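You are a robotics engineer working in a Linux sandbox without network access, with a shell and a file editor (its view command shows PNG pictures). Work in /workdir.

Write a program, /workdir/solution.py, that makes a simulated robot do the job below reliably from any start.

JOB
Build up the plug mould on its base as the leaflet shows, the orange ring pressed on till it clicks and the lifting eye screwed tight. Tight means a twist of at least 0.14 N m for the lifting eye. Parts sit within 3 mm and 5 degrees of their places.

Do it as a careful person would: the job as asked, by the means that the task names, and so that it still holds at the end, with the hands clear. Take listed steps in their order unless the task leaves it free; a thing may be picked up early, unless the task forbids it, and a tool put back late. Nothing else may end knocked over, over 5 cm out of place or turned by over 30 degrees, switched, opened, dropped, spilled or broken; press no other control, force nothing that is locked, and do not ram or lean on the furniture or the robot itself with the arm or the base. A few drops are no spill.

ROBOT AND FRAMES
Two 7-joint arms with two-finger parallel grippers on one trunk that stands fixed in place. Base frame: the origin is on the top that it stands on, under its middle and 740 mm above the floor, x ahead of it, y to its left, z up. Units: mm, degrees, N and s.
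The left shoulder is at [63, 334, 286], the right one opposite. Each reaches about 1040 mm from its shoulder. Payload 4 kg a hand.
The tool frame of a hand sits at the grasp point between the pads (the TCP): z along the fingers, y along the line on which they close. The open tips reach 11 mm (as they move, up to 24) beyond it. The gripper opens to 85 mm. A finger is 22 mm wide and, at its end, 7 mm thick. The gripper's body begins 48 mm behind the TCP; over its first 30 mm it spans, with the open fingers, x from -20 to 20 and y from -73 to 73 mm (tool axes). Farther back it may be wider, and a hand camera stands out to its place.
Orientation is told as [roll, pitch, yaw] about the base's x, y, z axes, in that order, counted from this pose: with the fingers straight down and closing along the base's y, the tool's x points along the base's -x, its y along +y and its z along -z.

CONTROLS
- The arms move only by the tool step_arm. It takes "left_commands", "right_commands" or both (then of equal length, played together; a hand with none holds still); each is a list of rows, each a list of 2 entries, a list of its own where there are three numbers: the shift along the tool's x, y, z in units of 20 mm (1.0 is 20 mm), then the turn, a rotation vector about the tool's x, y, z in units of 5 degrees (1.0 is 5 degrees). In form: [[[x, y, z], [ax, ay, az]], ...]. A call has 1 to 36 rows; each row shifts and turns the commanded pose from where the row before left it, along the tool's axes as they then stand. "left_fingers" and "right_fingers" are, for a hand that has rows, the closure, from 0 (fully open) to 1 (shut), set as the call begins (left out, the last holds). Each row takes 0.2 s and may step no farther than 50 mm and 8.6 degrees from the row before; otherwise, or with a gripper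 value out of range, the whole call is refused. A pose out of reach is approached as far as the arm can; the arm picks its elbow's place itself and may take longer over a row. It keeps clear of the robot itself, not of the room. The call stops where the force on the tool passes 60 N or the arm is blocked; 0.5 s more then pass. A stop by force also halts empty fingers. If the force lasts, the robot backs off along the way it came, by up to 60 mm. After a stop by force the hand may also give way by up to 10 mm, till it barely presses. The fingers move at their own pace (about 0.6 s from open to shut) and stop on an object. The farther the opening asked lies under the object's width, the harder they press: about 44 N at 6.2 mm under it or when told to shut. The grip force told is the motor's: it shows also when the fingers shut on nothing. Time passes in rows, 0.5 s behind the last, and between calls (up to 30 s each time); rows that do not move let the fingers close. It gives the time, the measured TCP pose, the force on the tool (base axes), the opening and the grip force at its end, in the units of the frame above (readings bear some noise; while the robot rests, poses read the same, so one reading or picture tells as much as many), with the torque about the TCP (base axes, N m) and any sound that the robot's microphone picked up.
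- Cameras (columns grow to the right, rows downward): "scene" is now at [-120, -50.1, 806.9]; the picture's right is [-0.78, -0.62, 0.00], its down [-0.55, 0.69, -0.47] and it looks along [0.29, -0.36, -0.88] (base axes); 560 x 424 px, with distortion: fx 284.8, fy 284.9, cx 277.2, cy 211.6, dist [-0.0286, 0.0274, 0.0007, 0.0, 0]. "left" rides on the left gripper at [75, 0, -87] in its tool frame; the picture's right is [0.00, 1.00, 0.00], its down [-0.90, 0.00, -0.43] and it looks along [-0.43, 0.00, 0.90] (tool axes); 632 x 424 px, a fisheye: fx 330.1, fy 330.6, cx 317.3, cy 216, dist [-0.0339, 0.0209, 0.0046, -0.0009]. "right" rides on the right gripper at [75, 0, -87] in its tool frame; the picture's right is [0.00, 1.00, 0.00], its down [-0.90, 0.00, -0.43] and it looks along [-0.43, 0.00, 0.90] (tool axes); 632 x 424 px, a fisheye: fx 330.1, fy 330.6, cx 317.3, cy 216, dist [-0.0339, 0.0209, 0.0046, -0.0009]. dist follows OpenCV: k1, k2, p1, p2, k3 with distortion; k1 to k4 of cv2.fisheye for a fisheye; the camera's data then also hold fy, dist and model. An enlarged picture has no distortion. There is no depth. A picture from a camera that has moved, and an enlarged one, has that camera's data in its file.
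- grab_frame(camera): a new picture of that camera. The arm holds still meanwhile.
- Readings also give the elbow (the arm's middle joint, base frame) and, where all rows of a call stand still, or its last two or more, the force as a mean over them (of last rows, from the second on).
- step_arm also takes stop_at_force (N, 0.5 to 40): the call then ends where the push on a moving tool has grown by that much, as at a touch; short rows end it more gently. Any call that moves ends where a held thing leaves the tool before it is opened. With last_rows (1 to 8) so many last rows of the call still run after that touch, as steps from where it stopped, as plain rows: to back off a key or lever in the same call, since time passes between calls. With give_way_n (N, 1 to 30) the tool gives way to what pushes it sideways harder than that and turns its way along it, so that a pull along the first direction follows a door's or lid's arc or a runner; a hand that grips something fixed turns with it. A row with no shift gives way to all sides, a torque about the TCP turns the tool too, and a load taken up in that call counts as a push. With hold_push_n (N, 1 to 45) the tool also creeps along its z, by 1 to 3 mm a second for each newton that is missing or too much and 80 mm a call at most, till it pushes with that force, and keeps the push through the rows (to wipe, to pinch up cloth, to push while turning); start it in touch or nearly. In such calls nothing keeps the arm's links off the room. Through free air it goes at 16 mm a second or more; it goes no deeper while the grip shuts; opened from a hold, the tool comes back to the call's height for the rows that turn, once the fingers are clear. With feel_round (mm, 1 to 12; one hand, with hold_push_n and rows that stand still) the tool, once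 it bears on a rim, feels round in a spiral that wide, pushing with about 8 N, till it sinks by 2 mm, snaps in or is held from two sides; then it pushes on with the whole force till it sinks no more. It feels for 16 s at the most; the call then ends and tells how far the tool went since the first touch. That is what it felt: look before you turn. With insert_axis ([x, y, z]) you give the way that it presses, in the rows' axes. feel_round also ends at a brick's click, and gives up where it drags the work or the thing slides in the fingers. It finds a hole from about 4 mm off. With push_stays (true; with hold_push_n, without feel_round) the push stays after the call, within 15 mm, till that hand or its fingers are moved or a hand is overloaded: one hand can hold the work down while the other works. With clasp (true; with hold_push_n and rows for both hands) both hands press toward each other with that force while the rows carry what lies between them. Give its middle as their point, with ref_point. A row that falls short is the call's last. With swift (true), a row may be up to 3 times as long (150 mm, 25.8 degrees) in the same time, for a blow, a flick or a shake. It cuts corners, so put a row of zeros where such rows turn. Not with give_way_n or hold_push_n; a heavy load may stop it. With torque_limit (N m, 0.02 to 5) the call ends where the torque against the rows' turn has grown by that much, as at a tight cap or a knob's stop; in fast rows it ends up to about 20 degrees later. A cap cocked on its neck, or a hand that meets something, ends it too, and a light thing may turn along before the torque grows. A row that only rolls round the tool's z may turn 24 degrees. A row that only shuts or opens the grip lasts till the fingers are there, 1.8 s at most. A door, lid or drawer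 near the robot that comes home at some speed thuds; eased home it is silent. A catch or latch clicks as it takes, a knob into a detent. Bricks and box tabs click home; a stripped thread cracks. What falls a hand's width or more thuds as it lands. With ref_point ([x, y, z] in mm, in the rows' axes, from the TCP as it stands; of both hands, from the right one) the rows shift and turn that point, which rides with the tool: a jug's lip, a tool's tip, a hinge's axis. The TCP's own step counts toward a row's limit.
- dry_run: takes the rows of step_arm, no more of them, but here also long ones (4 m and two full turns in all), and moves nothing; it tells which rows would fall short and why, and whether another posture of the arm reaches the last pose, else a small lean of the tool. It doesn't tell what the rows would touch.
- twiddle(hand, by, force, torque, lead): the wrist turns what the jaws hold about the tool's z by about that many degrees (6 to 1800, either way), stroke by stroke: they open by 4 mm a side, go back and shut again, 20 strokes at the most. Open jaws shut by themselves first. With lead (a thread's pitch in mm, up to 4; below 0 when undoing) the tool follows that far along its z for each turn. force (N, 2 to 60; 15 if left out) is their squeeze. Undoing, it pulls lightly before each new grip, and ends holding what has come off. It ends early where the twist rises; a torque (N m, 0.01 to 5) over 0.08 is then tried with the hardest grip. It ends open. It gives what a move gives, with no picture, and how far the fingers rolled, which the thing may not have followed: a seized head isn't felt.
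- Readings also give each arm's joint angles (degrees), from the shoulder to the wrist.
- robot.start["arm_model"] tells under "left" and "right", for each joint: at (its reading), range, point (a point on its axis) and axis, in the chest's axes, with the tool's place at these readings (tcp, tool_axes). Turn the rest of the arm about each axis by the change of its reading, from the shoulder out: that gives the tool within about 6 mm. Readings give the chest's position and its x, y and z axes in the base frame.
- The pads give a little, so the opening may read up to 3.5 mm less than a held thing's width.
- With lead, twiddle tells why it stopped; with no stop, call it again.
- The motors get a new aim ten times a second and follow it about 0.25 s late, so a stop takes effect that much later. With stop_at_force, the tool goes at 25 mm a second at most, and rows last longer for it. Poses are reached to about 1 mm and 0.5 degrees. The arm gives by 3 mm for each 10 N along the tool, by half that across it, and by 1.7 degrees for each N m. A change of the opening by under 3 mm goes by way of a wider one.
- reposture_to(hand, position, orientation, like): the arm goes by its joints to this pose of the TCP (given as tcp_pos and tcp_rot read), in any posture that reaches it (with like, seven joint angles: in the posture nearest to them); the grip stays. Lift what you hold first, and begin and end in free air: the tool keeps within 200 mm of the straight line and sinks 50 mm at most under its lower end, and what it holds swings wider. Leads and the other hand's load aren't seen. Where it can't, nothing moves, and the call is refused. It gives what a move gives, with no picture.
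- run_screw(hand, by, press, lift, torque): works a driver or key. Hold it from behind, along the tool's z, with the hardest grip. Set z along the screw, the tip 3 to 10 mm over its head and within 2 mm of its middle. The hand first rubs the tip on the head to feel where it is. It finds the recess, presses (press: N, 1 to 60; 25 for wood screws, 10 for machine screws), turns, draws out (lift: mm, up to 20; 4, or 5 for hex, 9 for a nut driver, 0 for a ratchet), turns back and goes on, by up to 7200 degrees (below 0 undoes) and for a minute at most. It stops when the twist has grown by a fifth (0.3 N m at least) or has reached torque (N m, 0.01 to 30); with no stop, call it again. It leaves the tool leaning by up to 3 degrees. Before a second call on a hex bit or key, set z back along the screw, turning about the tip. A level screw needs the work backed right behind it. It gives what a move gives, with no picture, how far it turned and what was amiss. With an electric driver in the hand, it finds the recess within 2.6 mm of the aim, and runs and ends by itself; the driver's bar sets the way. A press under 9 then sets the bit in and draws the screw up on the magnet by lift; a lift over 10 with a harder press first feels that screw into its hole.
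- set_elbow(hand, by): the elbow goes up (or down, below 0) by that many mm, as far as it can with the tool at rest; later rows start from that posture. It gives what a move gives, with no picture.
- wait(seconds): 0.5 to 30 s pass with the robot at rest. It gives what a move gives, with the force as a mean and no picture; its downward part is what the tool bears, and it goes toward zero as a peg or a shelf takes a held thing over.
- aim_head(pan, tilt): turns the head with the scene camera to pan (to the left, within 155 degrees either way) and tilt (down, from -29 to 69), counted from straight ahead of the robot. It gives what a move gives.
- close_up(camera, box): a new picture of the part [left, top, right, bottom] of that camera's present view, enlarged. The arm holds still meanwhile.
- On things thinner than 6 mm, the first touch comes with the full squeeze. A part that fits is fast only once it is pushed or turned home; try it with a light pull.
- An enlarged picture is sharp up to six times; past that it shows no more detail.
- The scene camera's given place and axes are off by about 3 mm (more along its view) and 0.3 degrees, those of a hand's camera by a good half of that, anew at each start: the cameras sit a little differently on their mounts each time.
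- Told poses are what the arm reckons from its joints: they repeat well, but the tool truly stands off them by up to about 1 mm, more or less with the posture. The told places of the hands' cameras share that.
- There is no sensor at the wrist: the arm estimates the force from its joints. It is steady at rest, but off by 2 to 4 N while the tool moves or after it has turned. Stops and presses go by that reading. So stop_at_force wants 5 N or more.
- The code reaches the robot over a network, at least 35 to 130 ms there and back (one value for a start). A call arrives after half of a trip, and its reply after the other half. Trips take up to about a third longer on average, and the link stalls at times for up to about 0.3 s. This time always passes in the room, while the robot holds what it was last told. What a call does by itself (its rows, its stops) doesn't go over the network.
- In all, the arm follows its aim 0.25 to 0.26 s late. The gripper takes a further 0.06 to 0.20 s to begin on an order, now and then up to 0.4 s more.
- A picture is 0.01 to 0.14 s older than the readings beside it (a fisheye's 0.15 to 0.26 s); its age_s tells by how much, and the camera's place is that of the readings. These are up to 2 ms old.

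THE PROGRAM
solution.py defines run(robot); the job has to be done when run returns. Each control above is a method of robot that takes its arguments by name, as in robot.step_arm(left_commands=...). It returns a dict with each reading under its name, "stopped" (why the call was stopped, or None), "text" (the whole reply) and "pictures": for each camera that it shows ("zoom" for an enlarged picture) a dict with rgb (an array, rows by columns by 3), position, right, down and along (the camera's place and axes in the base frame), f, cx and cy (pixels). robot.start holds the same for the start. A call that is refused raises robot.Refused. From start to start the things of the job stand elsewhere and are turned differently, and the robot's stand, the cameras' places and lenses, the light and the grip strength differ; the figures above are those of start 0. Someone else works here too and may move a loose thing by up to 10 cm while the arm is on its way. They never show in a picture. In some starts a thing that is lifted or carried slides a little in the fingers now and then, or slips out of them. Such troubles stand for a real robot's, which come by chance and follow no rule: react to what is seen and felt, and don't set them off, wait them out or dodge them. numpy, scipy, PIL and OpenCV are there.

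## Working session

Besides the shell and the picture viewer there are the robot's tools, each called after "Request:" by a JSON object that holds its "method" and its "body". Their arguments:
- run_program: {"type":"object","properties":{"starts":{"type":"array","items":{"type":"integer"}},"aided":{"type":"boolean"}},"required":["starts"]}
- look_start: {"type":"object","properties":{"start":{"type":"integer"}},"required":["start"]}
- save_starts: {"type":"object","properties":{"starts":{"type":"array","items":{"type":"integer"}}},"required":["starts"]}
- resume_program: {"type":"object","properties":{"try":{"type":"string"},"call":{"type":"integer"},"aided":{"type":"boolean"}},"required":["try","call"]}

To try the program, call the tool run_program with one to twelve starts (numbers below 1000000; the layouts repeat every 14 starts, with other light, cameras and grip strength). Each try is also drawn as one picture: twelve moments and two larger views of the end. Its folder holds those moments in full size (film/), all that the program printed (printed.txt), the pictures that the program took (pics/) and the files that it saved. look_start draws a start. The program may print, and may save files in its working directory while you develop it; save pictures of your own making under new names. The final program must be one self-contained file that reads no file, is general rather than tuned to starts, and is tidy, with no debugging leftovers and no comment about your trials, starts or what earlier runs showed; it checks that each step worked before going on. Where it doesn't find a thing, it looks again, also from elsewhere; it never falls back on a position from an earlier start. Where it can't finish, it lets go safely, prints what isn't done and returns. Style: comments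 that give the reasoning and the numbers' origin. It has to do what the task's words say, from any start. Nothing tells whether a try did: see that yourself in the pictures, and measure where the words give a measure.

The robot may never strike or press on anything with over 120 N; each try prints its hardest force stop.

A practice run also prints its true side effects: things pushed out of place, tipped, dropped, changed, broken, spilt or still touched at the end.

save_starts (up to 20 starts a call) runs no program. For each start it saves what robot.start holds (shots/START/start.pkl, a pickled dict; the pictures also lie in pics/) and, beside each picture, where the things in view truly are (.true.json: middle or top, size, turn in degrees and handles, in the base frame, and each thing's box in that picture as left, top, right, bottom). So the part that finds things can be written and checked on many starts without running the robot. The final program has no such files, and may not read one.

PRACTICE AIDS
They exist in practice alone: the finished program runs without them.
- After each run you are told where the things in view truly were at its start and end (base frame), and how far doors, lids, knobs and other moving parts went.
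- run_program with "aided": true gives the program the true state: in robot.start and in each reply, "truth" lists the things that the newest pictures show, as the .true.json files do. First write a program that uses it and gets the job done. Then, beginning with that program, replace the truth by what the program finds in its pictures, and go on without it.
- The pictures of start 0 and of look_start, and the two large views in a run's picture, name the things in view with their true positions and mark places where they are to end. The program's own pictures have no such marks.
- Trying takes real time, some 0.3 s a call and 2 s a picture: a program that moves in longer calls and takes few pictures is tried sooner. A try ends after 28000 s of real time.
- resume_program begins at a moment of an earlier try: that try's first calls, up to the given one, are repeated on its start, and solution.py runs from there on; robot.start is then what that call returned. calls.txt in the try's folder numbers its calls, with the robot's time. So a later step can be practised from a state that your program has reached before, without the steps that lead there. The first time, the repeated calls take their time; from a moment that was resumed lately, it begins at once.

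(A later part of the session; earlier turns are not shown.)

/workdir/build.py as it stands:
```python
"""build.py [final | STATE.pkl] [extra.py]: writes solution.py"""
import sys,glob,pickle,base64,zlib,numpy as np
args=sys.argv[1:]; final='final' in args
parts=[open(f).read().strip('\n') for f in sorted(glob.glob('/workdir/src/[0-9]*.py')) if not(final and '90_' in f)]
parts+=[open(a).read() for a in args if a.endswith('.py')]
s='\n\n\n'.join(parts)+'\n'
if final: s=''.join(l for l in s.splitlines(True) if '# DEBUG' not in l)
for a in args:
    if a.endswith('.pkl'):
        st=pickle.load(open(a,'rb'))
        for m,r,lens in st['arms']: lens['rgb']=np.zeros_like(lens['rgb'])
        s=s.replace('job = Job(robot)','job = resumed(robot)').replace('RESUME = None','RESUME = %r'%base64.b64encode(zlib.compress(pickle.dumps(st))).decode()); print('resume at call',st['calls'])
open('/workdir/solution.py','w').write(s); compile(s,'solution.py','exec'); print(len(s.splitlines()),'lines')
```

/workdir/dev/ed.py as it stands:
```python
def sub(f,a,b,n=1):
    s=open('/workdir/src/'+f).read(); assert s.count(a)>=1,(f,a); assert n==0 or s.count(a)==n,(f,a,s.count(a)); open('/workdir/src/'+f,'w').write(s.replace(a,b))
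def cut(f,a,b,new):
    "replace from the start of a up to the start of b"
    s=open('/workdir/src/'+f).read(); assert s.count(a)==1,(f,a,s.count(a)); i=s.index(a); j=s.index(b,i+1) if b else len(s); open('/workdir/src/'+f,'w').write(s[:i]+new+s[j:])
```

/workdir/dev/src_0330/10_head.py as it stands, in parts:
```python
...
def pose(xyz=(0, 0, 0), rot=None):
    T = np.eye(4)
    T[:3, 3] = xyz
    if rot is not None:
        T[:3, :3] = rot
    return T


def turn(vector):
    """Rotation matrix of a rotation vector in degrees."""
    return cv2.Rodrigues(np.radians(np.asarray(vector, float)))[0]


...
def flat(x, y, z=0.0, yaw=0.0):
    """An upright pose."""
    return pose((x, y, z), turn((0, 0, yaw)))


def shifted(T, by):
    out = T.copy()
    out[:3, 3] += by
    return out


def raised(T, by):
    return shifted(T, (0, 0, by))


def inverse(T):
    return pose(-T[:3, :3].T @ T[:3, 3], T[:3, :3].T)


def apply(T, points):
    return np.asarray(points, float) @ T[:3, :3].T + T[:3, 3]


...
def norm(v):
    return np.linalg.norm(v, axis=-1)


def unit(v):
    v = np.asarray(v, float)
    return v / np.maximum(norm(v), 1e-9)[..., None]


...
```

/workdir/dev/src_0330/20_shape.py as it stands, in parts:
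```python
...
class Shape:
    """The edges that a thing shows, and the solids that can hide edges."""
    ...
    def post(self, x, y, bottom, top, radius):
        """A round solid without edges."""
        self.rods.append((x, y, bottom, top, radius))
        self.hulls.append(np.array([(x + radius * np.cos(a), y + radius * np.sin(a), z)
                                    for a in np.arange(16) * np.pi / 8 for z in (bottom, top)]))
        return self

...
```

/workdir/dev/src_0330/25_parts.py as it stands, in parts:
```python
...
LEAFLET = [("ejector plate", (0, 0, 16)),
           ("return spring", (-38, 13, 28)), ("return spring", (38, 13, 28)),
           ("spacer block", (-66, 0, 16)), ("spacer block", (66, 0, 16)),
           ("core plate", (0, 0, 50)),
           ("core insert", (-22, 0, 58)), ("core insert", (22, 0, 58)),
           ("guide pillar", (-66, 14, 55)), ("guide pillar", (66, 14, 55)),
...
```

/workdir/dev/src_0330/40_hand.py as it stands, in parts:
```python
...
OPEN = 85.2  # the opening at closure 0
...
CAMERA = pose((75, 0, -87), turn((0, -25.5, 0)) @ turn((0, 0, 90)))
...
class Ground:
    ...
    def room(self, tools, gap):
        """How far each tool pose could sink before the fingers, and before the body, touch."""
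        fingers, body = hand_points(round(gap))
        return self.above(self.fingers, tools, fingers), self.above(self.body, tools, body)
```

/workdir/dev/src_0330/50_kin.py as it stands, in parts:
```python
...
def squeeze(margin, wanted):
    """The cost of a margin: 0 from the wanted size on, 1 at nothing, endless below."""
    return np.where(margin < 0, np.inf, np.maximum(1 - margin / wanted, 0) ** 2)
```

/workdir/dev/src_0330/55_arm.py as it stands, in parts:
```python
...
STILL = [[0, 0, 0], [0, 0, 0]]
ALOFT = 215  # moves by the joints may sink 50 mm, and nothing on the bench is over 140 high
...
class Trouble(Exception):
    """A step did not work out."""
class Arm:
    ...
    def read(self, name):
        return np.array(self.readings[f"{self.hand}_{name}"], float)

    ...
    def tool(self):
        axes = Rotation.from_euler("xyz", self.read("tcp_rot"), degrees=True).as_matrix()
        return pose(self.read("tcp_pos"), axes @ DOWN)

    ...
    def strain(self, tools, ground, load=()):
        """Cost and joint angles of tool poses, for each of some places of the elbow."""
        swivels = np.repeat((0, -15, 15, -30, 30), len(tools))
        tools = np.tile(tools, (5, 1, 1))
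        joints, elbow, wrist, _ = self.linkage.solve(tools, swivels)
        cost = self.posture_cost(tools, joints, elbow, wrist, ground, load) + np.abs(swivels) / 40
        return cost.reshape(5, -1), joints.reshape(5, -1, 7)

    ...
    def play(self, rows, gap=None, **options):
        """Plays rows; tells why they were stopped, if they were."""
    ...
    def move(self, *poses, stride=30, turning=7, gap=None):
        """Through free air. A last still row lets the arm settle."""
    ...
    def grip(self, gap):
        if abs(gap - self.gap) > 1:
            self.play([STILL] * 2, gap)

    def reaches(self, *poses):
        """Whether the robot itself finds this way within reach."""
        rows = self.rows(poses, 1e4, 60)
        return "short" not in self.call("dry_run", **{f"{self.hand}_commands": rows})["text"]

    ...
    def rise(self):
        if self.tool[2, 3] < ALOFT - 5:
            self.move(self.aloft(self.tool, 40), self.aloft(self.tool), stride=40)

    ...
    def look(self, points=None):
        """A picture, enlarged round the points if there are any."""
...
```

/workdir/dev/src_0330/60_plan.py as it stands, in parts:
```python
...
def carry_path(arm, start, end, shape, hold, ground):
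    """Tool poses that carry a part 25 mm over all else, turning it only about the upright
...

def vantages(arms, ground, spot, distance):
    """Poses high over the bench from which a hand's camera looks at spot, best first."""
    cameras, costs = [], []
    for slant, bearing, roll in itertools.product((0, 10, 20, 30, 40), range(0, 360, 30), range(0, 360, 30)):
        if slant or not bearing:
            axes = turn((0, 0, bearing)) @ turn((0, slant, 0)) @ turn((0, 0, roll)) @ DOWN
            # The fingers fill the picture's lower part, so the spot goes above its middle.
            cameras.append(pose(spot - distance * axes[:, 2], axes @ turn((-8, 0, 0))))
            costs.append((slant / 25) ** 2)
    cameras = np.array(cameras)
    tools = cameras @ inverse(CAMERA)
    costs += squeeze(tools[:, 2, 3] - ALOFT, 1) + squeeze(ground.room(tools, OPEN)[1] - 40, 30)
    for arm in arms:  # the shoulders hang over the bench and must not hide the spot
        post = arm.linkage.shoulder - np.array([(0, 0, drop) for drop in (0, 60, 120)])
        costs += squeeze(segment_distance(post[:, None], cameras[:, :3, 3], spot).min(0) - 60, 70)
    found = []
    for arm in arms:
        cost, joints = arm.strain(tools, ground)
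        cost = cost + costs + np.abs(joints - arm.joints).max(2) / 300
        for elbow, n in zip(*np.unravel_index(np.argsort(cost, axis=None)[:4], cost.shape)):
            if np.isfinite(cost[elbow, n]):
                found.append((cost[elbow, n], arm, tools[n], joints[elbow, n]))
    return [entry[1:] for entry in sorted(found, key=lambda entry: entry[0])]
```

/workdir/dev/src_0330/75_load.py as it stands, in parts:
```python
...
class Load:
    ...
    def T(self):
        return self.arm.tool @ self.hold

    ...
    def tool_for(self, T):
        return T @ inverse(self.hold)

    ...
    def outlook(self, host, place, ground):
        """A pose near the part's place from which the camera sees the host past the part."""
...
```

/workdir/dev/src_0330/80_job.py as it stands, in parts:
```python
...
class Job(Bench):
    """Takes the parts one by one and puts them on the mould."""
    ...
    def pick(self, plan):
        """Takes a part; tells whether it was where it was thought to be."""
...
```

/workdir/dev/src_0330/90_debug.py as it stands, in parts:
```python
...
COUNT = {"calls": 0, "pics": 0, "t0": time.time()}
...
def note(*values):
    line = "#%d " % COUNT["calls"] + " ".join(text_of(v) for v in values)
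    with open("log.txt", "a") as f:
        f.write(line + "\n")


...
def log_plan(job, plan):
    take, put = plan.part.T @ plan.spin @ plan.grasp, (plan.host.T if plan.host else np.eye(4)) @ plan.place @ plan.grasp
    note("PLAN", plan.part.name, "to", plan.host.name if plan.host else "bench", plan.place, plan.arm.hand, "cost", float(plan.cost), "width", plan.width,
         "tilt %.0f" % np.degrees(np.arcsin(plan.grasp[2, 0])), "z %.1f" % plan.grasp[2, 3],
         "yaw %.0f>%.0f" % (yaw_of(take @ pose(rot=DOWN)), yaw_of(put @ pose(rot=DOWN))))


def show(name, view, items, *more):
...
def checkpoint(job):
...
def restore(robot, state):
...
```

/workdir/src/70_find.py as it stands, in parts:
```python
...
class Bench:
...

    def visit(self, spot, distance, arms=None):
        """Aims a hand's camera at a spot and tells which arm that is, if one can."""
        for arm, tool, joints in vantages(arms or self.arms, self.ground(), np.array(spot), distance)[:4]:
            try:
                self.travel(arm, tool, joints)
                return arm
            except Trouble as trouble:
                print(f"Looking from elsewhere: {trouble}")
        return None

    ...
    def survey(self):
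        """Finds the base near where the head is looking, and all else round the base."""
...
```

```bash
cd /workdir && cat > /tmp/e.py <<'EOF'
exec(open('/workdir/dev/ed.py').read())
sub('60_plan.py','''def vantages(arms, ground, spot, distance):
    """Poses high over the bench from which a hand's camera looks at spot, best first."""''','''def vantages(arms, ground, spot, distance, unlike=()):
    """Poses high over the bench from which a hand's camera looks at spot, best first. They
    see it from other sides than the cameras in unlike did."""''')
sub('60_plan.py','''    found = []
    for arm in arms:
        cost, joints = arm.strain(tools, ground)''','''    for camera in unlike:
        costs += squeeze(norm(cameras[:, :3, 2] - unit(spot - camera[:3, 3])) - 0.3, 0.3)
    found = []
    for arm in arms:
        cost, joints = arm.strain(tools, ground)''')
sub('70_find.py','''    def visit(self, spot, distance, arms=None):''','''    def visit(self, spot, distance, arms=None, unlike=()):''')
sub('70_find.py','''        for arm, tool, joints in vantages(arms or self.arms, self.ground(), np.array(spot), distance)[:4]:''','''        for arm, tool, joints in vantages(arms or self.arms, self.ground(), np.array(spot), distance, unlike)[:4]:''')
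EOF
python3 /tmp/e.py && cat > dev/x_drops.py <<'EOF'
def run(robot):
    job = Job(robot)
    job.survey()
    checkpoint(job)
    rng = np.random.default_rng(int(abs(robot.start["right_tcp_pos"][0] * 10 + robot.start["pictures"]["scene"]["position"][0] * 1000)))
    todo = list(zip(job.parts, LEAFLET))
    order = [todo[i] for i in rng.permutation([1, 2, 3, 6, 7, 8, 9, 11, 12, 13])] + [todo[i] for i in rng.permutation([0, 5, 10])][:2]
    for part, (name, seat) in order:
        try:
            for _ in range(3):
                plan = job.plan(part, np.array(seat, float))
                if not np.isfinite(plan.cost) or part.T is None:
                    raise Trouble("no plan")
                log_plan(job, plan)
                if job.pick(plan):
                    break
            else:
                raise Trouble("not picked")
            load, arm = job.load, plan.arm
            ground = job.ground(part)
            end = load.outlook(plan.host, plan.place, ground) if plan.host else raised(load.tool_for(plan.place), 25)
            path = carry_path(arm, arm.tool, end, part.shape, load.hold, ground)
            n = int(rng.integers(1, 21))
            if path is not None and arm.reaches(*path[:n:2], path[n]):
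                arm.move(raised(arm.tool, max(path[0, 2, 3] - arm.tool[2, 3], 0)), *path[1:n + 1])
            T0 = load.T
            arm.play([STILL], load.width + 14)
            arm.play([STILL] * 8, OPEN)
            job.load, was, part.T = None, part.T, None
            note("DROP", name, T0, "from", was)
            spot = T0[:3, 3] * (1, 1, 0)
            arm = job.visit(spot, 300)
            wide = arm.look()
            truth = COUNT["truth"]
            show("wide " + name, wide, [], T0, [(t.name, t.T) for t in (job.mould, job.holder, *job.parts) if t.T is not None])
            view = arm.look(spot + np.array([(130, 0, 0), (-130, 0, 0), (0, 130, 0), (0, -130, 0)]))
            show("area " + name, view, [])
            things = truth["things"] if isinstance(truth, dict) else truth
            known = [apply(p.T, (0, 0, p.kind.height / 2)) for p in job.parts if p.name == name and p.T is not None]
            mine = [t for t in things if t["name"] == name and all(norm(np.array(t["centre"]) - k) > 6 for k in known)]
            note("LANDED", name, [(t["centre"], t["tilt"], t["yaw"], t["foot_top_z"], float(norm(np.array(t["centre"][:2]) - spot[:2]))) for t in mine])
            if not mine:
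                continue
            t = min(mine, key=lambda t: norm(np.array(t["centre"]) - spot))
            middle, size = np.array(t["centre"]), max(t["size"]) / 2 + 15
            box = middle + size * np.array([(1, 0, 0), (-1, 0, 0), (0, 1, 0), (0, -1, 0)])
            first = arm.look(box)
            show("first " + name, first, [], t)
            part.T = flat(*middle[:2], t["foot_top_z"][0], t["yaw"])
            if t["tilt"] > 20:
                part.shape = Shape().post(0, 0, 0, t["foot_top_z"][1] - t["foot_top_z"][0], size - 15)
            arm = job.visit(middle, 280, None, [first.camera])
            show("second " + name, arm.look(box), [])
        except Trouble as trouble:
            note("TROUBLE", trouble)
            job.load = None
            for arm in job.arms:
                try:
                    arm.grip(OPEN)
                    arm.rise()
                except Trouble:
                    pass
EOF
python3 build.py dev/x_drops.py
```

```text
2080 lines
```

Request:
{"method": "run_program", "body": {"starts": [0,3,4,6,8,9,10,13], "aided": true}}

```text
start 0: the program crashed; ended at 66 s after 30 calls; force stops 0; side effects: none; picture: runs/026_start0/film.png
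truly, at the start (base frame, mm): ejector plate middle [338.0, -541.0, 32.0], turned 55.0 degrees; core plate middle [211.0, -620.0, 9.0], turned 102.0 degrees; cavity plate middle [68.0, -572.0, 11.0], turned 111.0 degrees; return spring middle [100.0, -242.0, 29.0], turned 99.0 degrees; spacer block middle [371.0, -227.0, 17.0], turned 97.0 degrees; core insert middle [224.0, -222.0, 11.0], turned 118.0 degrees; guide pillar middle [159.0, -233.0, 21.0], turned 99.0 degrees; return spring middle [91.0, -183.0, 29.0], turned 99.0 degrees; spacer block middle [334.0, -173.0, 17.0], turned 113.0 degrees; core insert middle [371.0, -280.0, 11.0], turned 109.0 degrees; guide pillar middle [150.0, -174.0, 21.0], turned 99.0 degrees; sprue bush middle [141.0, -114.0, 21.0], turned 99.0 degrees; locating ring middle [260.0, -115.0, 6.0], turned -97.0 degrees; lifting eye middle [81.0, -124.0, 33.0], turned 99.0 degrees; spare coil middle [297.0, 49.0, 14.0], turned 98.0 degrees; brown kit box left front ear middle [329.0, 167.0, 2.0], turned to -0.0 degrees (shut 90.0, open 0.0)
truly, at the end (base frame, mm): ejector plate middle [338.0, -541.0, 32.0], turned 55.0 degrees; core plate middle [211.0, -620.0, 9.0], turned 102.0 degrees; cavity plate middle [68.0, -572.0, 11.0], turned 111.0 degrees; return spring middle [100.0, -242.0, 29.0], turned 99.0 degrees; spacer block middle [371.0, -227.0, 17.0], turned 97.0 degrees; core insert middle [224.0, -222.0, 11.0], turned 118.0 degrees; guide pillar middle [159.0, -233.0, 21.0], turned 99.0 degrees; return spring middle [91.0, -183.0, 29.0], turned 99.0 degrees; spacer block middle [334.0, -173.0, 17.0], turned 113.0 degrees; core insert middle [371.0, -280.0, 11.0], turned 109.0 degrees; guide pillar middle [150.0, -174.0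, 21.0], turned 99.0 degrees; sprue bush middle [141.0, -114.0, 21.0], turned 99.0 degrees; locating ring middle [260.0, -115.0, 6.0], turned -97.0 degrees; lifting eye middle [93.0, -128.0, 44.0], turned 112.0 degrees; pin holder middle [120.0, -178.0, 14.0], turned 99.0 degrees; seal carton middle [177.0, 45.0, 13.0], turned 85.0 degrees
truly, parts that move: brown kit box left front ear turns from 90 (shut) to 0 (open) degrees: -0 at the start, -0 to -0 on the way, -0 at the end; brown kit box inner wall turns from 90 (shut) to 0 (open) degrees: 0 at the start, 0 to 0 on the way, 0 at the end; brown kit box wall top turns from 90 (shut) to 0 (open) degrees: -0 at the start, -0 to -0 on the way, -0 at the end
Traceback (most recent call last):
  File "solution.py", line 2050, in run
    wide = arm.look()
           ^^^^^^^^
AttributeError: 'NoneType' object has no attribute 'look'

start 3: the program crashed; ended at 74 s after 33 calls; force stops 0; side effects: none; picture: runs/026_start3/film.png
truly, at the start (base frame, mm): ejector plate middle [421.0, -574.0, 32.0], turned 101.0 degrees; core plate middle [320.0, -594.0, 9.0], turned 97.0 degrees; cavity plate middle [136.0, -568.0, 11.0], turned 124.0 degrees; return spring middle [179.0, -219.0, 29.0], turned 115.0 degrees; spacer block middle [369.0, -255.0, 17.0], turned 100.0 degrees; core insert middle [300.0, -172.0, 11.0], turned 90.0 degrees; guide pillar middle [233.0, -194.0, 21.0], turned 115.0 degrees; return spring middle [154.0, -165.0, 29.0], turned 115.0 degrees; spacer block middle [373.0, -196.0, 17.0], turned 76.0 degrees; core insert middle [323.0, -106.0, 11.0], turned 86.0 degrees; guide pillar middle [208.0, -140.0, 21.0], turned 115.0 degrees; sprue bush middle [183.0,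 -85.0, 21.0], turned 115.0 degrees; locating ring middle [429.0, -115.0, 6.0], turned -66.0 degrees; lifting eye middle [129.0, -110.0, 33.0], turned 115.0 degrees; filter bowl middle [252.0, -790.0, 88.0], turned 90.0 degrees; baffle nut middle [252.0, -790.0, 87.0], turned 90.0 degrees
truly, at the end (base frame, mm): ejector plate middle [421.0, -574.0, 32.0], turned 101.0 degrees; core plate middle [320.0, -594.0, 9.0], turned 97.0 degrees; cavity plate middle [136.0, -568.0, 11.0], turned 124.0 degrees; return spring middle [179.0, -219.0, 29.0], turned 115.0 degrees; spacer block middle [369.0, -255.0, 17.0], turned 100.0 degrees; core insert middle [300.0, -172.0, 11.0], turned 90.0 degrees; guide pillar middle [245.0, -244.0, 6.0], turned 30.0 degrees; return spring middle [154.0, -165.0, 29.0], turned 115.0 degrees; spacer block middle [373.0, -196.0, 17.0], turned 76.0 degrees; core insert middle [323.0, -106.0, 11.0], turned 86.0 degrees; guide pillar middle [208.0, -140.0, 21.0], turned 115.0 degrees; sprue bush middle [183.0, -85.0, 21.0], turned 115.0 degrees; locating ring middle [429.0, -115.0, 6.0], turned -66.0 degrees; lifting eye middle [129.0, -110.0, 33.0], turned 115.0 degrees; pin holder middle [181.0, -152.0, 14.0], turned 115.0 degrees; filter bowl middle [252.0, -790.0, 88.0], turned 90.0 degrees
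truly, parts that move: brown kit box inner wall turns from 90 (shut) to 0 (open) degrees: 0 at the start, 0 to 0 on the way, 0 at the end; brown kit box wall top turns from 90 (shut) to 0 (open) degrees: -0 at the start, -0 to -0 on the way, -0 at the end
Traceback (most recent call last):
  File "solution.py", line 2050, in run
    wide = arm.look()
           ^^^^^^^^
AttributeError: 'NoneType' object has no attribute 'look'

start 4: the program crashed; ended at 92 s after 37 calls; force stops 0; side effects: none; picture: runs/026_start4/film.png
truly, at the start (base frame, mm): ejector plate middle [345.0, -599.0, 32.0], turned 95.0 degrees; core plate middle [235.0, -644.0, 9.0], turned 92.0 degrees; cavity plate middle [51.0, -572.0, 11.0], turned 79.0 degrees; return spring middle [117.0, -233.0, 29.0], turned 97.0 degrees; spacer block middle [390.0, -293.0, 17.0], turned 61.0 degrees; core insert middle [323.0, -305.0, 11.0], turned 79.0 degrees; guide pillar middle [177.0, -226.0, 21.0], turned 97.0 degrees; return spring middle [110.0, -173.0, 29.0], turned 97.0 degrees; spacer block middle [324.0, -183.0, 17.0], turned 90.0 degrees; core insert middle [239.0, -195.0, 11.0], turned 81.0 degrees; guide pillar middle [170.0, -166.0, 21.0], turned 97.0 degrees; sprue bush middle [163.0, -107.0, 21.0], turned 97.0 degrees; locating ring middle [328.0, -119.0, 6.0], turned -69.0 degrees; lifting eye middle [104.0, -114.0, 33.0], turned 97.0 degrees; spare coil middle [297.0, 49.0, 14.0], turned 98.0 degrees; brown kit box left front ear middle [329.0, 167.0, 2.0], turned to -0.0 degrees (shut 90.0, open 0.0)
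truly, at the end (base frame, mm): ejector plate middle [345.0, -599.0, 32.0], turned 95.0 degrees; core plate middle [235.0, -644.0, 9.0], turned 92.0 degrees; cavity plate middle [51.0, -572.0, 11.0], turned 79.0 degrees; return spring middle [117.0, -233.0, 29.0], turned 97.0 degrees; spacer block middle [361.0, -337.0, 12.0], turned 88.0 degrees; core insert middle [323.0, -304.0, 11.0], turned 79.0 degrees; guide pillar middle [177.0, -226.0, 21.0], turned 97.0 degrees; return spring middle [110.0, -173.0, 29.0], turned 97.0 degrees; spacer block middle [324.0, -183.0, 17.0], turned 90.0 degrees; core insert middle [239.0, -195.0, 11.0], turned 81.0 degrees; guide pillar middle [170.0, -166.0, 21.0], turned 97.0 degrees; sprue bush middle [163.0, -107.0, 21.0], turned 97.0 degrees; locating ring middle [328.0, -119.0, 6.0], turned -69.0 degrees; lifting eye middle [104.0, -114.0, 33.0], turned 97.0 degrees; pin holder middle [140.0, -170.0, 14.0], turned 97.0 degrees; filter bowl middle [202.0, -840.0, 88.0], turned 90.0 degrees
truly, parts that move: brown kit box left front ear turns from 90 (shut) to 0 (open) degrees: -0 at the start, -0 to -0 on the way, -0 at the end; brown kit box inner wall turns from 90 (shut) to 0 (open) degrees: 0 at the start, 0 to 0 on the way, 0 at the end; brown kit box wall top turns from 90 (shut) to 0 (open) degrees: -0 at the start, -0 to -0 on the way, -0 at the end
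Traceback (most recent call last):
  File "solution.py", line 2050, in run
    wide = arm.look()
           ^^^^^^^^
AttributeError: 'NoneType' object has no attribute 'look'

start 6: the program crashed; ended at 77 s after 35 calls; force stops 0; side effects: none; picture: runs/026_start6/film.png
truly, at the start (base frame, mm): ejector plate middle [742.0, -332.0, 32.0], turned 132.0 degrees; core plate middle [695.0, -543.0, 9.0], turned 108.0 degrees; cavity plate middle [570.0, -631.0, 11.0], turned 153.0 degrees; return spring middle [316.0, -439.0, 29.0], turned 124.0 degrees; spacer block middle [489.0, -213.0, 17.0], turned 111.0 degrees; core insert middle [356.0, -260.0, 11.0], turned 131.0 degrees; guide pillar middle [365.0, -405.0, 21.0], turned 124.0 degrees; return spring middle [282.0, -389.0, 29.0], turned 124.0 degrees; spacer block middle [439.0, -104.0, 17.0], turned 134.0 degrees; core insert middle [354.0, -184.0, 11.0], turned 144.0 degrees; guide pillar middle [331.0, -355.0, 21.0], turned 124.0 degrees; sprue bush middle [298.0, -306.0, 21.0], turned 124.0 degrees; locating ring middle [287.0, -69.0, 6.0], turned -31.0 degrees; lifting eye middle [248.0, -340.0, 33.0], turned 124.0 degrees; spare coil middle [246.0, 33.0, 14.0], turned 143.0 degrees; leaflet middle [225.0, -590.0, 133.0], turned 137.0 degrees
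truly, at the end (base frame, mm): ejector plate middle [742.0, -332.0, 32.0], turned 132.0 degrees; core plate middle [695.0, -543.0, 9.0], turned 108.0 degrees; cavity plate middle [570.0, -631.0, 11.0], turned 153.0 degrees; return spring middle [316.0, -439.0, 29.0], turned 124.0 degrees; spacer block middle [489.0, -213.0, 17.0], turned 111.0 degrees; core insert middle [356.0, -260.0, 11.0], turned 131.0 degrees; guide pillar middle [365.0, -405.0, 21.0], turned 124.0 degrees; return spring middle [476.0, -386.0, 7.0], turned 22.0 degrees; spacer block middle [439.0, -104.0, 17.0], turned 134.0 degrees; core insert middle [354.0, -184.0, 11.0], turned 144.0 degrees; guide pillar middle [331.0, -355.0, 21.0], turned 124.0 degrees; sprue bush middle [298.0, -306.0, 21.0], turned 124.0 degrees; locating ring middle [287.0, -69.0, 6.0], turned -31.0 degrees; lifting eye middle [248.0, -340.0, 33.0], turned 124.0 degrees; pin holder middle [307.0, -372.0, 14.0], turned 124.0 degrees; leaflet middle [225.0, -590.0, 133.0], turned 137.0 degrees
Traceback (most recent call last):
  File "solution.py", line 2050, in run
    wide = arm.look()
           ^^^^^^^^
AttributeError: 'NoneType' object has no attribute 'look'

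start 8: the program crashed; ended at 74 s after 30 calls; force stops 0; side effects: none; picture: runs/026_start8/film.png
truly, at the start (base frame, mm): ejector plate middle [357.0, -478.0, 32.0], turned 95.0 degrees; core plate middle [249.0, -573.0, 9.0], turned 110.0 degrees; cavity plate middle [117.0, -478.0, 11.0], turned 75.0 degrees; return spring middle [77.0, -223.0, 29.0], turned 80.0 degrees; spacer block middle [355.0, -235.0, 17.0], turned 107.0 degrees; core insert middle [285.0, -132.0, 11.0], turned 88.0 degrees; guide pillar middle [136.0, -233.0, 21.0], turned 80.0 degrees; return spring middle [87.0, -164.0, 29.0], turned 80.0 degrees; spacer block middle [353.0, -33.0, 17.0], turned 109.0 degrees; core insert middle [289.0, -80.0, 11.0], turned 54.0 degrees; guide pillar middle [146.0, -174.0, 21.0], turned 80.0 degrees; sprue bush middle [157.0, -115.0, 21.0], turned 80.0 degrees; locating ring middle [162.0, -24.0, 6.0], turned -86.0 degrees; lifting eye middle [98.0, -105.0, 33.0], turned 80.0 degrees; filter bowl middle [202.0, -740.0, 88.0], turned 90.0 degrees; baffle nut middle [202.0, -740.0, 87.0], turned 90.0 degrees
truly, at the end (base frame, mm): ejector plate middle [357.0, -478.0, 32.0], turned 95.0 degrees; core plate middle [249.0, -573.0, 9.0], turned 110.0 degrees; cavity plate middle [117.0, -478.0, 11.0], turned 75.0 degrees; return spring middle [77.0, -223.0, 29.0], turned 80.0 degrees; spacer block middle [355.0, -235.0, 17.0], turned 107.0 degrees; core insert middle [285.0, -132.0, 11.0], turned 88.0 degrees; guide pillar middle [136.0, -233.0, 21.0], turned 80.0 degrees; return spring middle [87.0, -164.0, 29.0], turned 80.0 degrees; spacer block middle [353.0, -33.0, 17.0], turned 109.0 degrees; core insert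 middle [289.0, -80.0, 11.0], turned 54.0 degrees; guide pillar middle [146.0, -174.0, 21.0], turned 80.0 degrees; sprue bush middle [196.0, -173.0, 9.0], turned 15.0 degrees; locating ring middle [162.0, -24.0, 6.0], turned -86.0 degrees; lifting eye middle [98.0, -105.0, 33.0], turned 80.0 degrees; pin holder middle [117.0, -169.0, 14.0], turned 80.0 degrees; filter bowl middle [202.0, -740.0, 88.0], turned 90.0 degrees
truly, parts that move: brown kit box inner wall turns from 90 (shut) to 0 (open) degrees: 0 at the start, 0 to 0 on the way, 0 at the end; brown kit box wall top turns from 90 (shut) to 0 (open) degrees: -0 at the start, -0 to -0 on the way, -0 at the end
Traceback (most recent call last):
  File "solution.py", line 2050, in run
    wide = arm.look()
           ^^^^^^^^
AttributeError: 'NoneType' object has no attribute 'look'

start 9: the program crashed; ended at 81 s after 32 calls; force stops 0; side effects: none; picture: runs/026_start9/film.png
truly, at the start (base frame, mm): ejector plate middle [726.0, -422.0, 32.0], turned 143.0 degrees; core plate middle [657.0, -507.0, 9.0], turned 128.0 degrees; cavity plate middle [563.0, -575.0, 11.0], turned 128.0 degrees; return spring middle [368.0, -412.0, 29.0], turned 149.0 degrees; spacer block middle [475.0, -120.0, 17.0], turned 140.0 degrees; core insert middle [422.0, -178.0, 11.0], turned 126.0 degrees; guide pillar middle [399.0, -360.0, 21.0], turned 149.0 degrees; return spring middle [317.0, -381.0, 29.0], turned 149.0 degrees; spacer block middle [547.0, -137.0, 17.0], turned 173.0 degrees; core insert middle [349.0, -168.0, 11.0], turned 100.0 degrees; guide pillar middle [347.0, -330.0, 21.0], turned 149.0 degrees; sprue bush middle [296.0, -299.0, 21.0], turned 149.0 degrees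; locating ring middle [397.0, -20.0, 6.0], turned -27.0 degrees; lifting eye middle [265.0, -351.0, 33.0], turned 149.0 degrees; leaflet middle [254.0, -609.0, 133.0], turned 137.0 degrees; pin holder middle [332.0, -356.0, 14.0], turned 149.0 degrees
truly, at the end (base frame, mm): ejector plate middle [726.0, -422.0, 32.0], turned 143.0 degrees; core plate middle [657.0, -507.0, 9.0], turned 128.0 degrees; cavity plate middle [563.0, -575.0, 11.0], turned 128.0 degrees; return spring middle [368.0, -412.0, 29.0], turned 149.0 degrees; spacer block middle [475.0, -120.0, 17.0], turned 140.0 degrees; core insert middle [422.0, -178.0, 11.0], turned 126.0 degrees; guide pillar middle [399.0, -360.0, 21.0], turned 149.0 degrees; return spring middle [317.0, -381.0, 29.0], turned 149.0 degrees; spacer block middle [547.0, -137.0, 17.0], turned 173.0 degrees; core insert middle [398.0, -244.0, 11.0], turned -9.0 degrees; guide pillar middle [347.0, -330.0, 21.0], turned 149.0 degrees; sprue bush middle [296.0, -299.0, 21.0], turned 149.0 degrees; locating ring middle [397.0, -20.0, 6.0], turned -27.0 degrees; lifting eye middle [265.0, -351.0, 33.0], turned 149.0 degrees; pin holder middle [332.0, -356.0, 14.0], turned 149.0 degrees; seal carton middle [164.0, -55.0, 13.0], turned 130.0 degrees
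Traceback (most recent call last):
  File "solution.py", line 2050, in run
    wide = arm.look()
           ^^^^^^^^
AttributeError: 'NoneType' object has no attribute 'look'

start 10: the program crashed; ended at 91 s after 38 calls; force stops 0; side effects: none; picture: runs/026_start10/film.png
truly, at the start (base frame, mm): ejector plate middle [418.0, -489.0, 32.0], turned 90.0 degrees; core plate middle [332.0, -485.0, 9.0], turned 91.0 degrees; cavity plate middle [182.0, -373.0, 11.0], turned 95.0 degrees; return spring middle [142.0, -143.0, 29.0], turned 114.0 degrees; spacer block middle [371.0, -176.0, 17.0], turned 117.0 degrees; core insert middle [419.0, -120.0, 11.0], turned 74.0 degrees; guide pillar middle [197.0, -119.0, 21.0], turned 114.0 degrees; return spring middle [118.0, -88.0, 29.0], turned 114.0 degrees; spacer block middle [406.0, -9.0, 17.0], turned 60.0 degrees; core insert middle [299.0, -71.0, 11.0], turned 80.0 degrees; guide pillar middle [173.0, -64.0, 21.0], turned 114.0 degrees; sprue bush middle [149.0, -9.0, 21.0], turned 114.0 degrees; locating ring middle [391.0, 75.0, 6.0], turned -88.0 degrees; lifting eye middle [94.0, -33.0, 33.0], turned 114.0 degrees; filter bowl middle [252.0, -690.0, 88.0], turned 90.0 degrees; baffle nut middle [252.0, -690.0, 87.0], turned 90.0 degrees
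truly, at the end (base frame, mm): ejector plate middle [418.0, -489.0, 32.0], turned 90.0 degrees; core plate middle [332.0, -485.0, 9.0], turned 91.0 degrees; cavity plate middle [182.0, -373.0, 11.0], turned 95.0 degrees; return spring middle [142.0, -143.0, 29.0], turned 114.0 degrees; spacer block middle [371.0, -177.0, 17.0], turned 117.0 degrees; core insert middle [327.0, -93.0, 11.0], turned 31.0 degrees; guide pillar middle [197.0, -119.0, 21.0], turned 114.0 degrees; return spring middle [118.0, -88.0, 29.0], turned 114.0 degrees; spacer block middle [406.0, -9.0, 17.0], turned 60.0 degrees; core insert middle [299.0, -71.0, 11.0], turned 80.0 degrees; guide pillar middle [173.0, -64.0, 21.0], turned 114.0 degrees; sprue bush middle [149.0, -9.0, 21.0], turned 114.0 degrees; locating ring middle [391.0, 75.0, 6.0], turned -88.0 degrees; lifting eye middle [94.0, -33.0, 33.0], turned 114.0 degrees; filter bowl middle [252.0, -690.0, 88.0], turned 90.0 degrees; baffle nut middle [252.0, -690.0, 87.0], turned 90.0 degrees
truly, parts that move: brown kit box inner wall turns from 90 (shut) to 0 (open) degrees: 0 at the start, 0 to 0 on the way, 0 at the end; brown kit box left front ear turns from 90 (shut) to 0 (open) degrees: -0 at the start, -0 to -0 on the way, -0 at the end
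Traceback (most recent call last):
  File "solution.py", line 2050, in run
    wide = arm.look()
           ^^^^^^^^
AttributeError: 'NoneType' object has no attribute 'look'

start 13: the program crashed; ended at 79 s after 36 calls; force stops 0; side effects: none; picture: runs/026_start13/film.png
truly, at the start (base frame, mm): ejector plate middle [319.0, -565.0, 32.0], turned 91.0 degrees; core plate middle [191.0, -547.0, 9.0], turned 78.0 degrees; cavity plate middle [51.0, -530.0, 11.0], turned 54.0 degrees; return spring middle [69.0, -206.0, 29.0], turned 83.0 degrees; spacer block middle [330.0, -150.0, 17.0], turned 66.0 degrees; core insert middle [225.0, -122.0, 11.0], turned 70.0 degrees; guide pillar middle [129.0, -213.0, 21.0], turned 83.0 degrees; return spring middle [76.0, -146.0, 29.0], turned 83.0 degrees; spacer block middle [350.0, -8.0, 17.0], turned 75.0 degrees; core insert middle [212.0, -48.0, 11.0], turned 100.0 degrees; guide pillar middle [136.0, -153.0, 21.0], turned 83.0 degrees; sprue bush middle [143.0, -94.0, 21.0], turned 83.0 degrees; locating ring middle [129.0, 22.0, 6.0], turned -109.0 degrees; lifting eye middle [83.0, -87.0, 33.0], turned 83.0 degrees; filter bowl middle [202.0, -740.0, 88.0], turned 90.0 degrees; baffle nut middle [202.0, -740.0, 87.0], turned 90.0 degrees
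truly, at the end (base frame, mm): ejector plate middle [319.0, -565.0, 32.0], turned 91.0 degrees; core plate middle [191.0, -547.0, 9.0], turned 78.0 degrees; cavity plate middle [51.0, -530.0, 11.0], turned 54.0 degrees; return spring middle [69.0, -206.0, 29.0], turned 83.0 degrees; spacer block middle [330.0, -150.0, 17.0], turned 66.0 degrees; core insert middle [225.0, -122.0, 11.0], turned 70.0 degrees; guide pillar middle [128.0, -213.0, 21.0], turned 83.0 degrees; return spring middle [76.0, -146.0, 29.0], turned 83.0 degrees; spacer block middle [350.0, -8.0, 17.0], turned 75.0 degrees; core insert middle [212.0, -48.0, 11.0], turned 100.0 degrees; guide pillar middle [136.0, -153.0, 21.0], turned 83.0 degrees; sprue bush middle [143.0, -94.0, 21.0], turned 83.0 degrees; locating ring middle [129.0, 22.0, 6.0], turned -109.0 degrees; lifting eye middle [184.0, -195.0, 8.0], turned -92.0 degrees; pin holder middle [106.0, -150.0, 14.0], turned 83.0 degrees; filter bowl middle [202.0, -740.0, 88.0], turned 90.0 degrees
truly, parts that move: brown kit box inner wall turns from 90 (shut) to 0 (open) degrees: 0 at the start, 0 to 0 on the way, 0 at the end; brown kit box wall top turns from 90 (shut) to 0 (open) degrees: -0 at the start, -0 to -0 on the way, -0 at the end
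Traceback (most recent call last):
  File "solution.py", line 2050, in run
    wide = arm.look()
           ^^^^^^^^
AttributeError: 'NoneType' object has no attribute 'look'
```

```bash
cd /workdir && cat > /tmp/e.py <<'EOF'
exec(open('/workdir/dev/ed.py').read())
sub('60_plan.py','''            cameras.append(pose(spot - distance * axes[:, 2], axes @ turn((-8, 0, 0))))
''','''            camera = pose(spot, axes @ turn((-8, 0, 0)))
            least = ((camera @ inverse(CAMERA))[2, 3] - ALOFT) / axes[2, 2]
            cameras.append(shifted(camera, -max(distance, least) * axes[:, 2]))
''')
sub('60_plan.py','''    costs += squeeze(tools[:, 2, 3] - ALOFT, 1) + squeeze(ground.room(tools, OPEN)[1] - 40, 30)''','''    costs += squeeze(ground.room(tools, OPEN)[1] - 40, 30)''')
EOF
python3 /tmp/e.py && python3 build.py dev/x_drops.py && cat > /tmp/a.py <<'EOF'
exec(open('/workdir/dev/lib.py').read())
import types
for s in (0,3,6,8,10,13):
    st=pickle.load(open('/workdir/runs/026_start%d/state00.pkl'%s,'rb'))
    job=restore(types.SimpleNamespace(start={}),st); g=job.ground(); out=[]
    for p in [job.mould,*job.parts[:9]]:
        v=vantages(job.arms,g,p.T[:3,3]*(1,1,0),300)
        w=vantages(job.arms,g,p.T[:3,3]*(1,1,0),280,[v[0][1]@CAMERA]) if v else []
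        out.append('%d/%d:%.0f'%(len(v),len(w),np.degrees(np.arccos((v[0][1]@CAMERA)[:3,2]@(w[0][1]@CAMERA)[:3,2])) if w else 0))
    print(s,out, [p.name for p in job.parts if p.T is None], st['calls'])
EOF
python3 /tmp/a.py
```

```text
2082 lines
0 ['8/8:34', '8/8:23', '8/8:28', '8/8:31', '8/8:25', '8/8:23', '8/8:27', '8/8:23', '8/8:21', '8/8:16'] [] 16
3 ['8/8:21', '8/8:21', '8/8:23', '8/8:23', '8/8:23', '8/8:23', '8/8:21', '8/8:23', '8/8:21', '8/8:23'] [] 20
6 ['8/8:21', '8/8:27', '8/8:25', '8/8:21', '8/8:21', '8/8:21', '8/8:25', '8/8:21', '8/8:20', '8/8:25'] [] 21
8 ['8/8:21', '8/8:21', '8/8:25', '8/8:23', '8/8:23', '8/8:21', '8/8:21', '8/8:23', '8/8:21', '8/8:24'] [] 18
10 ['8/8:22', '8/8:25', '8/8:33', '8/8:33', '8/8:25', '8/8:25', '8/8:21', '8/8:29', '8/8:25', '8/8:29'] [] 25
13 ['8/8:21', '8/8:21', '8/8:28', '8/8:23', '8/8:23', '8/8:21', '8/8:35', '8/8:21', '8/8:20', '8/8:24'] [] 23
```

```bash
cd /workdir && sed -i 's/        except Trouble as trouble:\n            note("TROUBLE"/XX/' dev/x_drops.py && python3 - <<'EOF'
s=open('/workdir/dev/x_drops.py').read()
s=s.replace('''        except Trouble as trouble:
            note("TROUBLE", trouble)''','''        except Exception as trouble:
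            note("TROUBLE", repr(trouble))''')
open('/workdir/dev/x_drops.py','w').write(s)
EOF
python3 build.py dev/x_drops.py
```

```text
2082 lines
```

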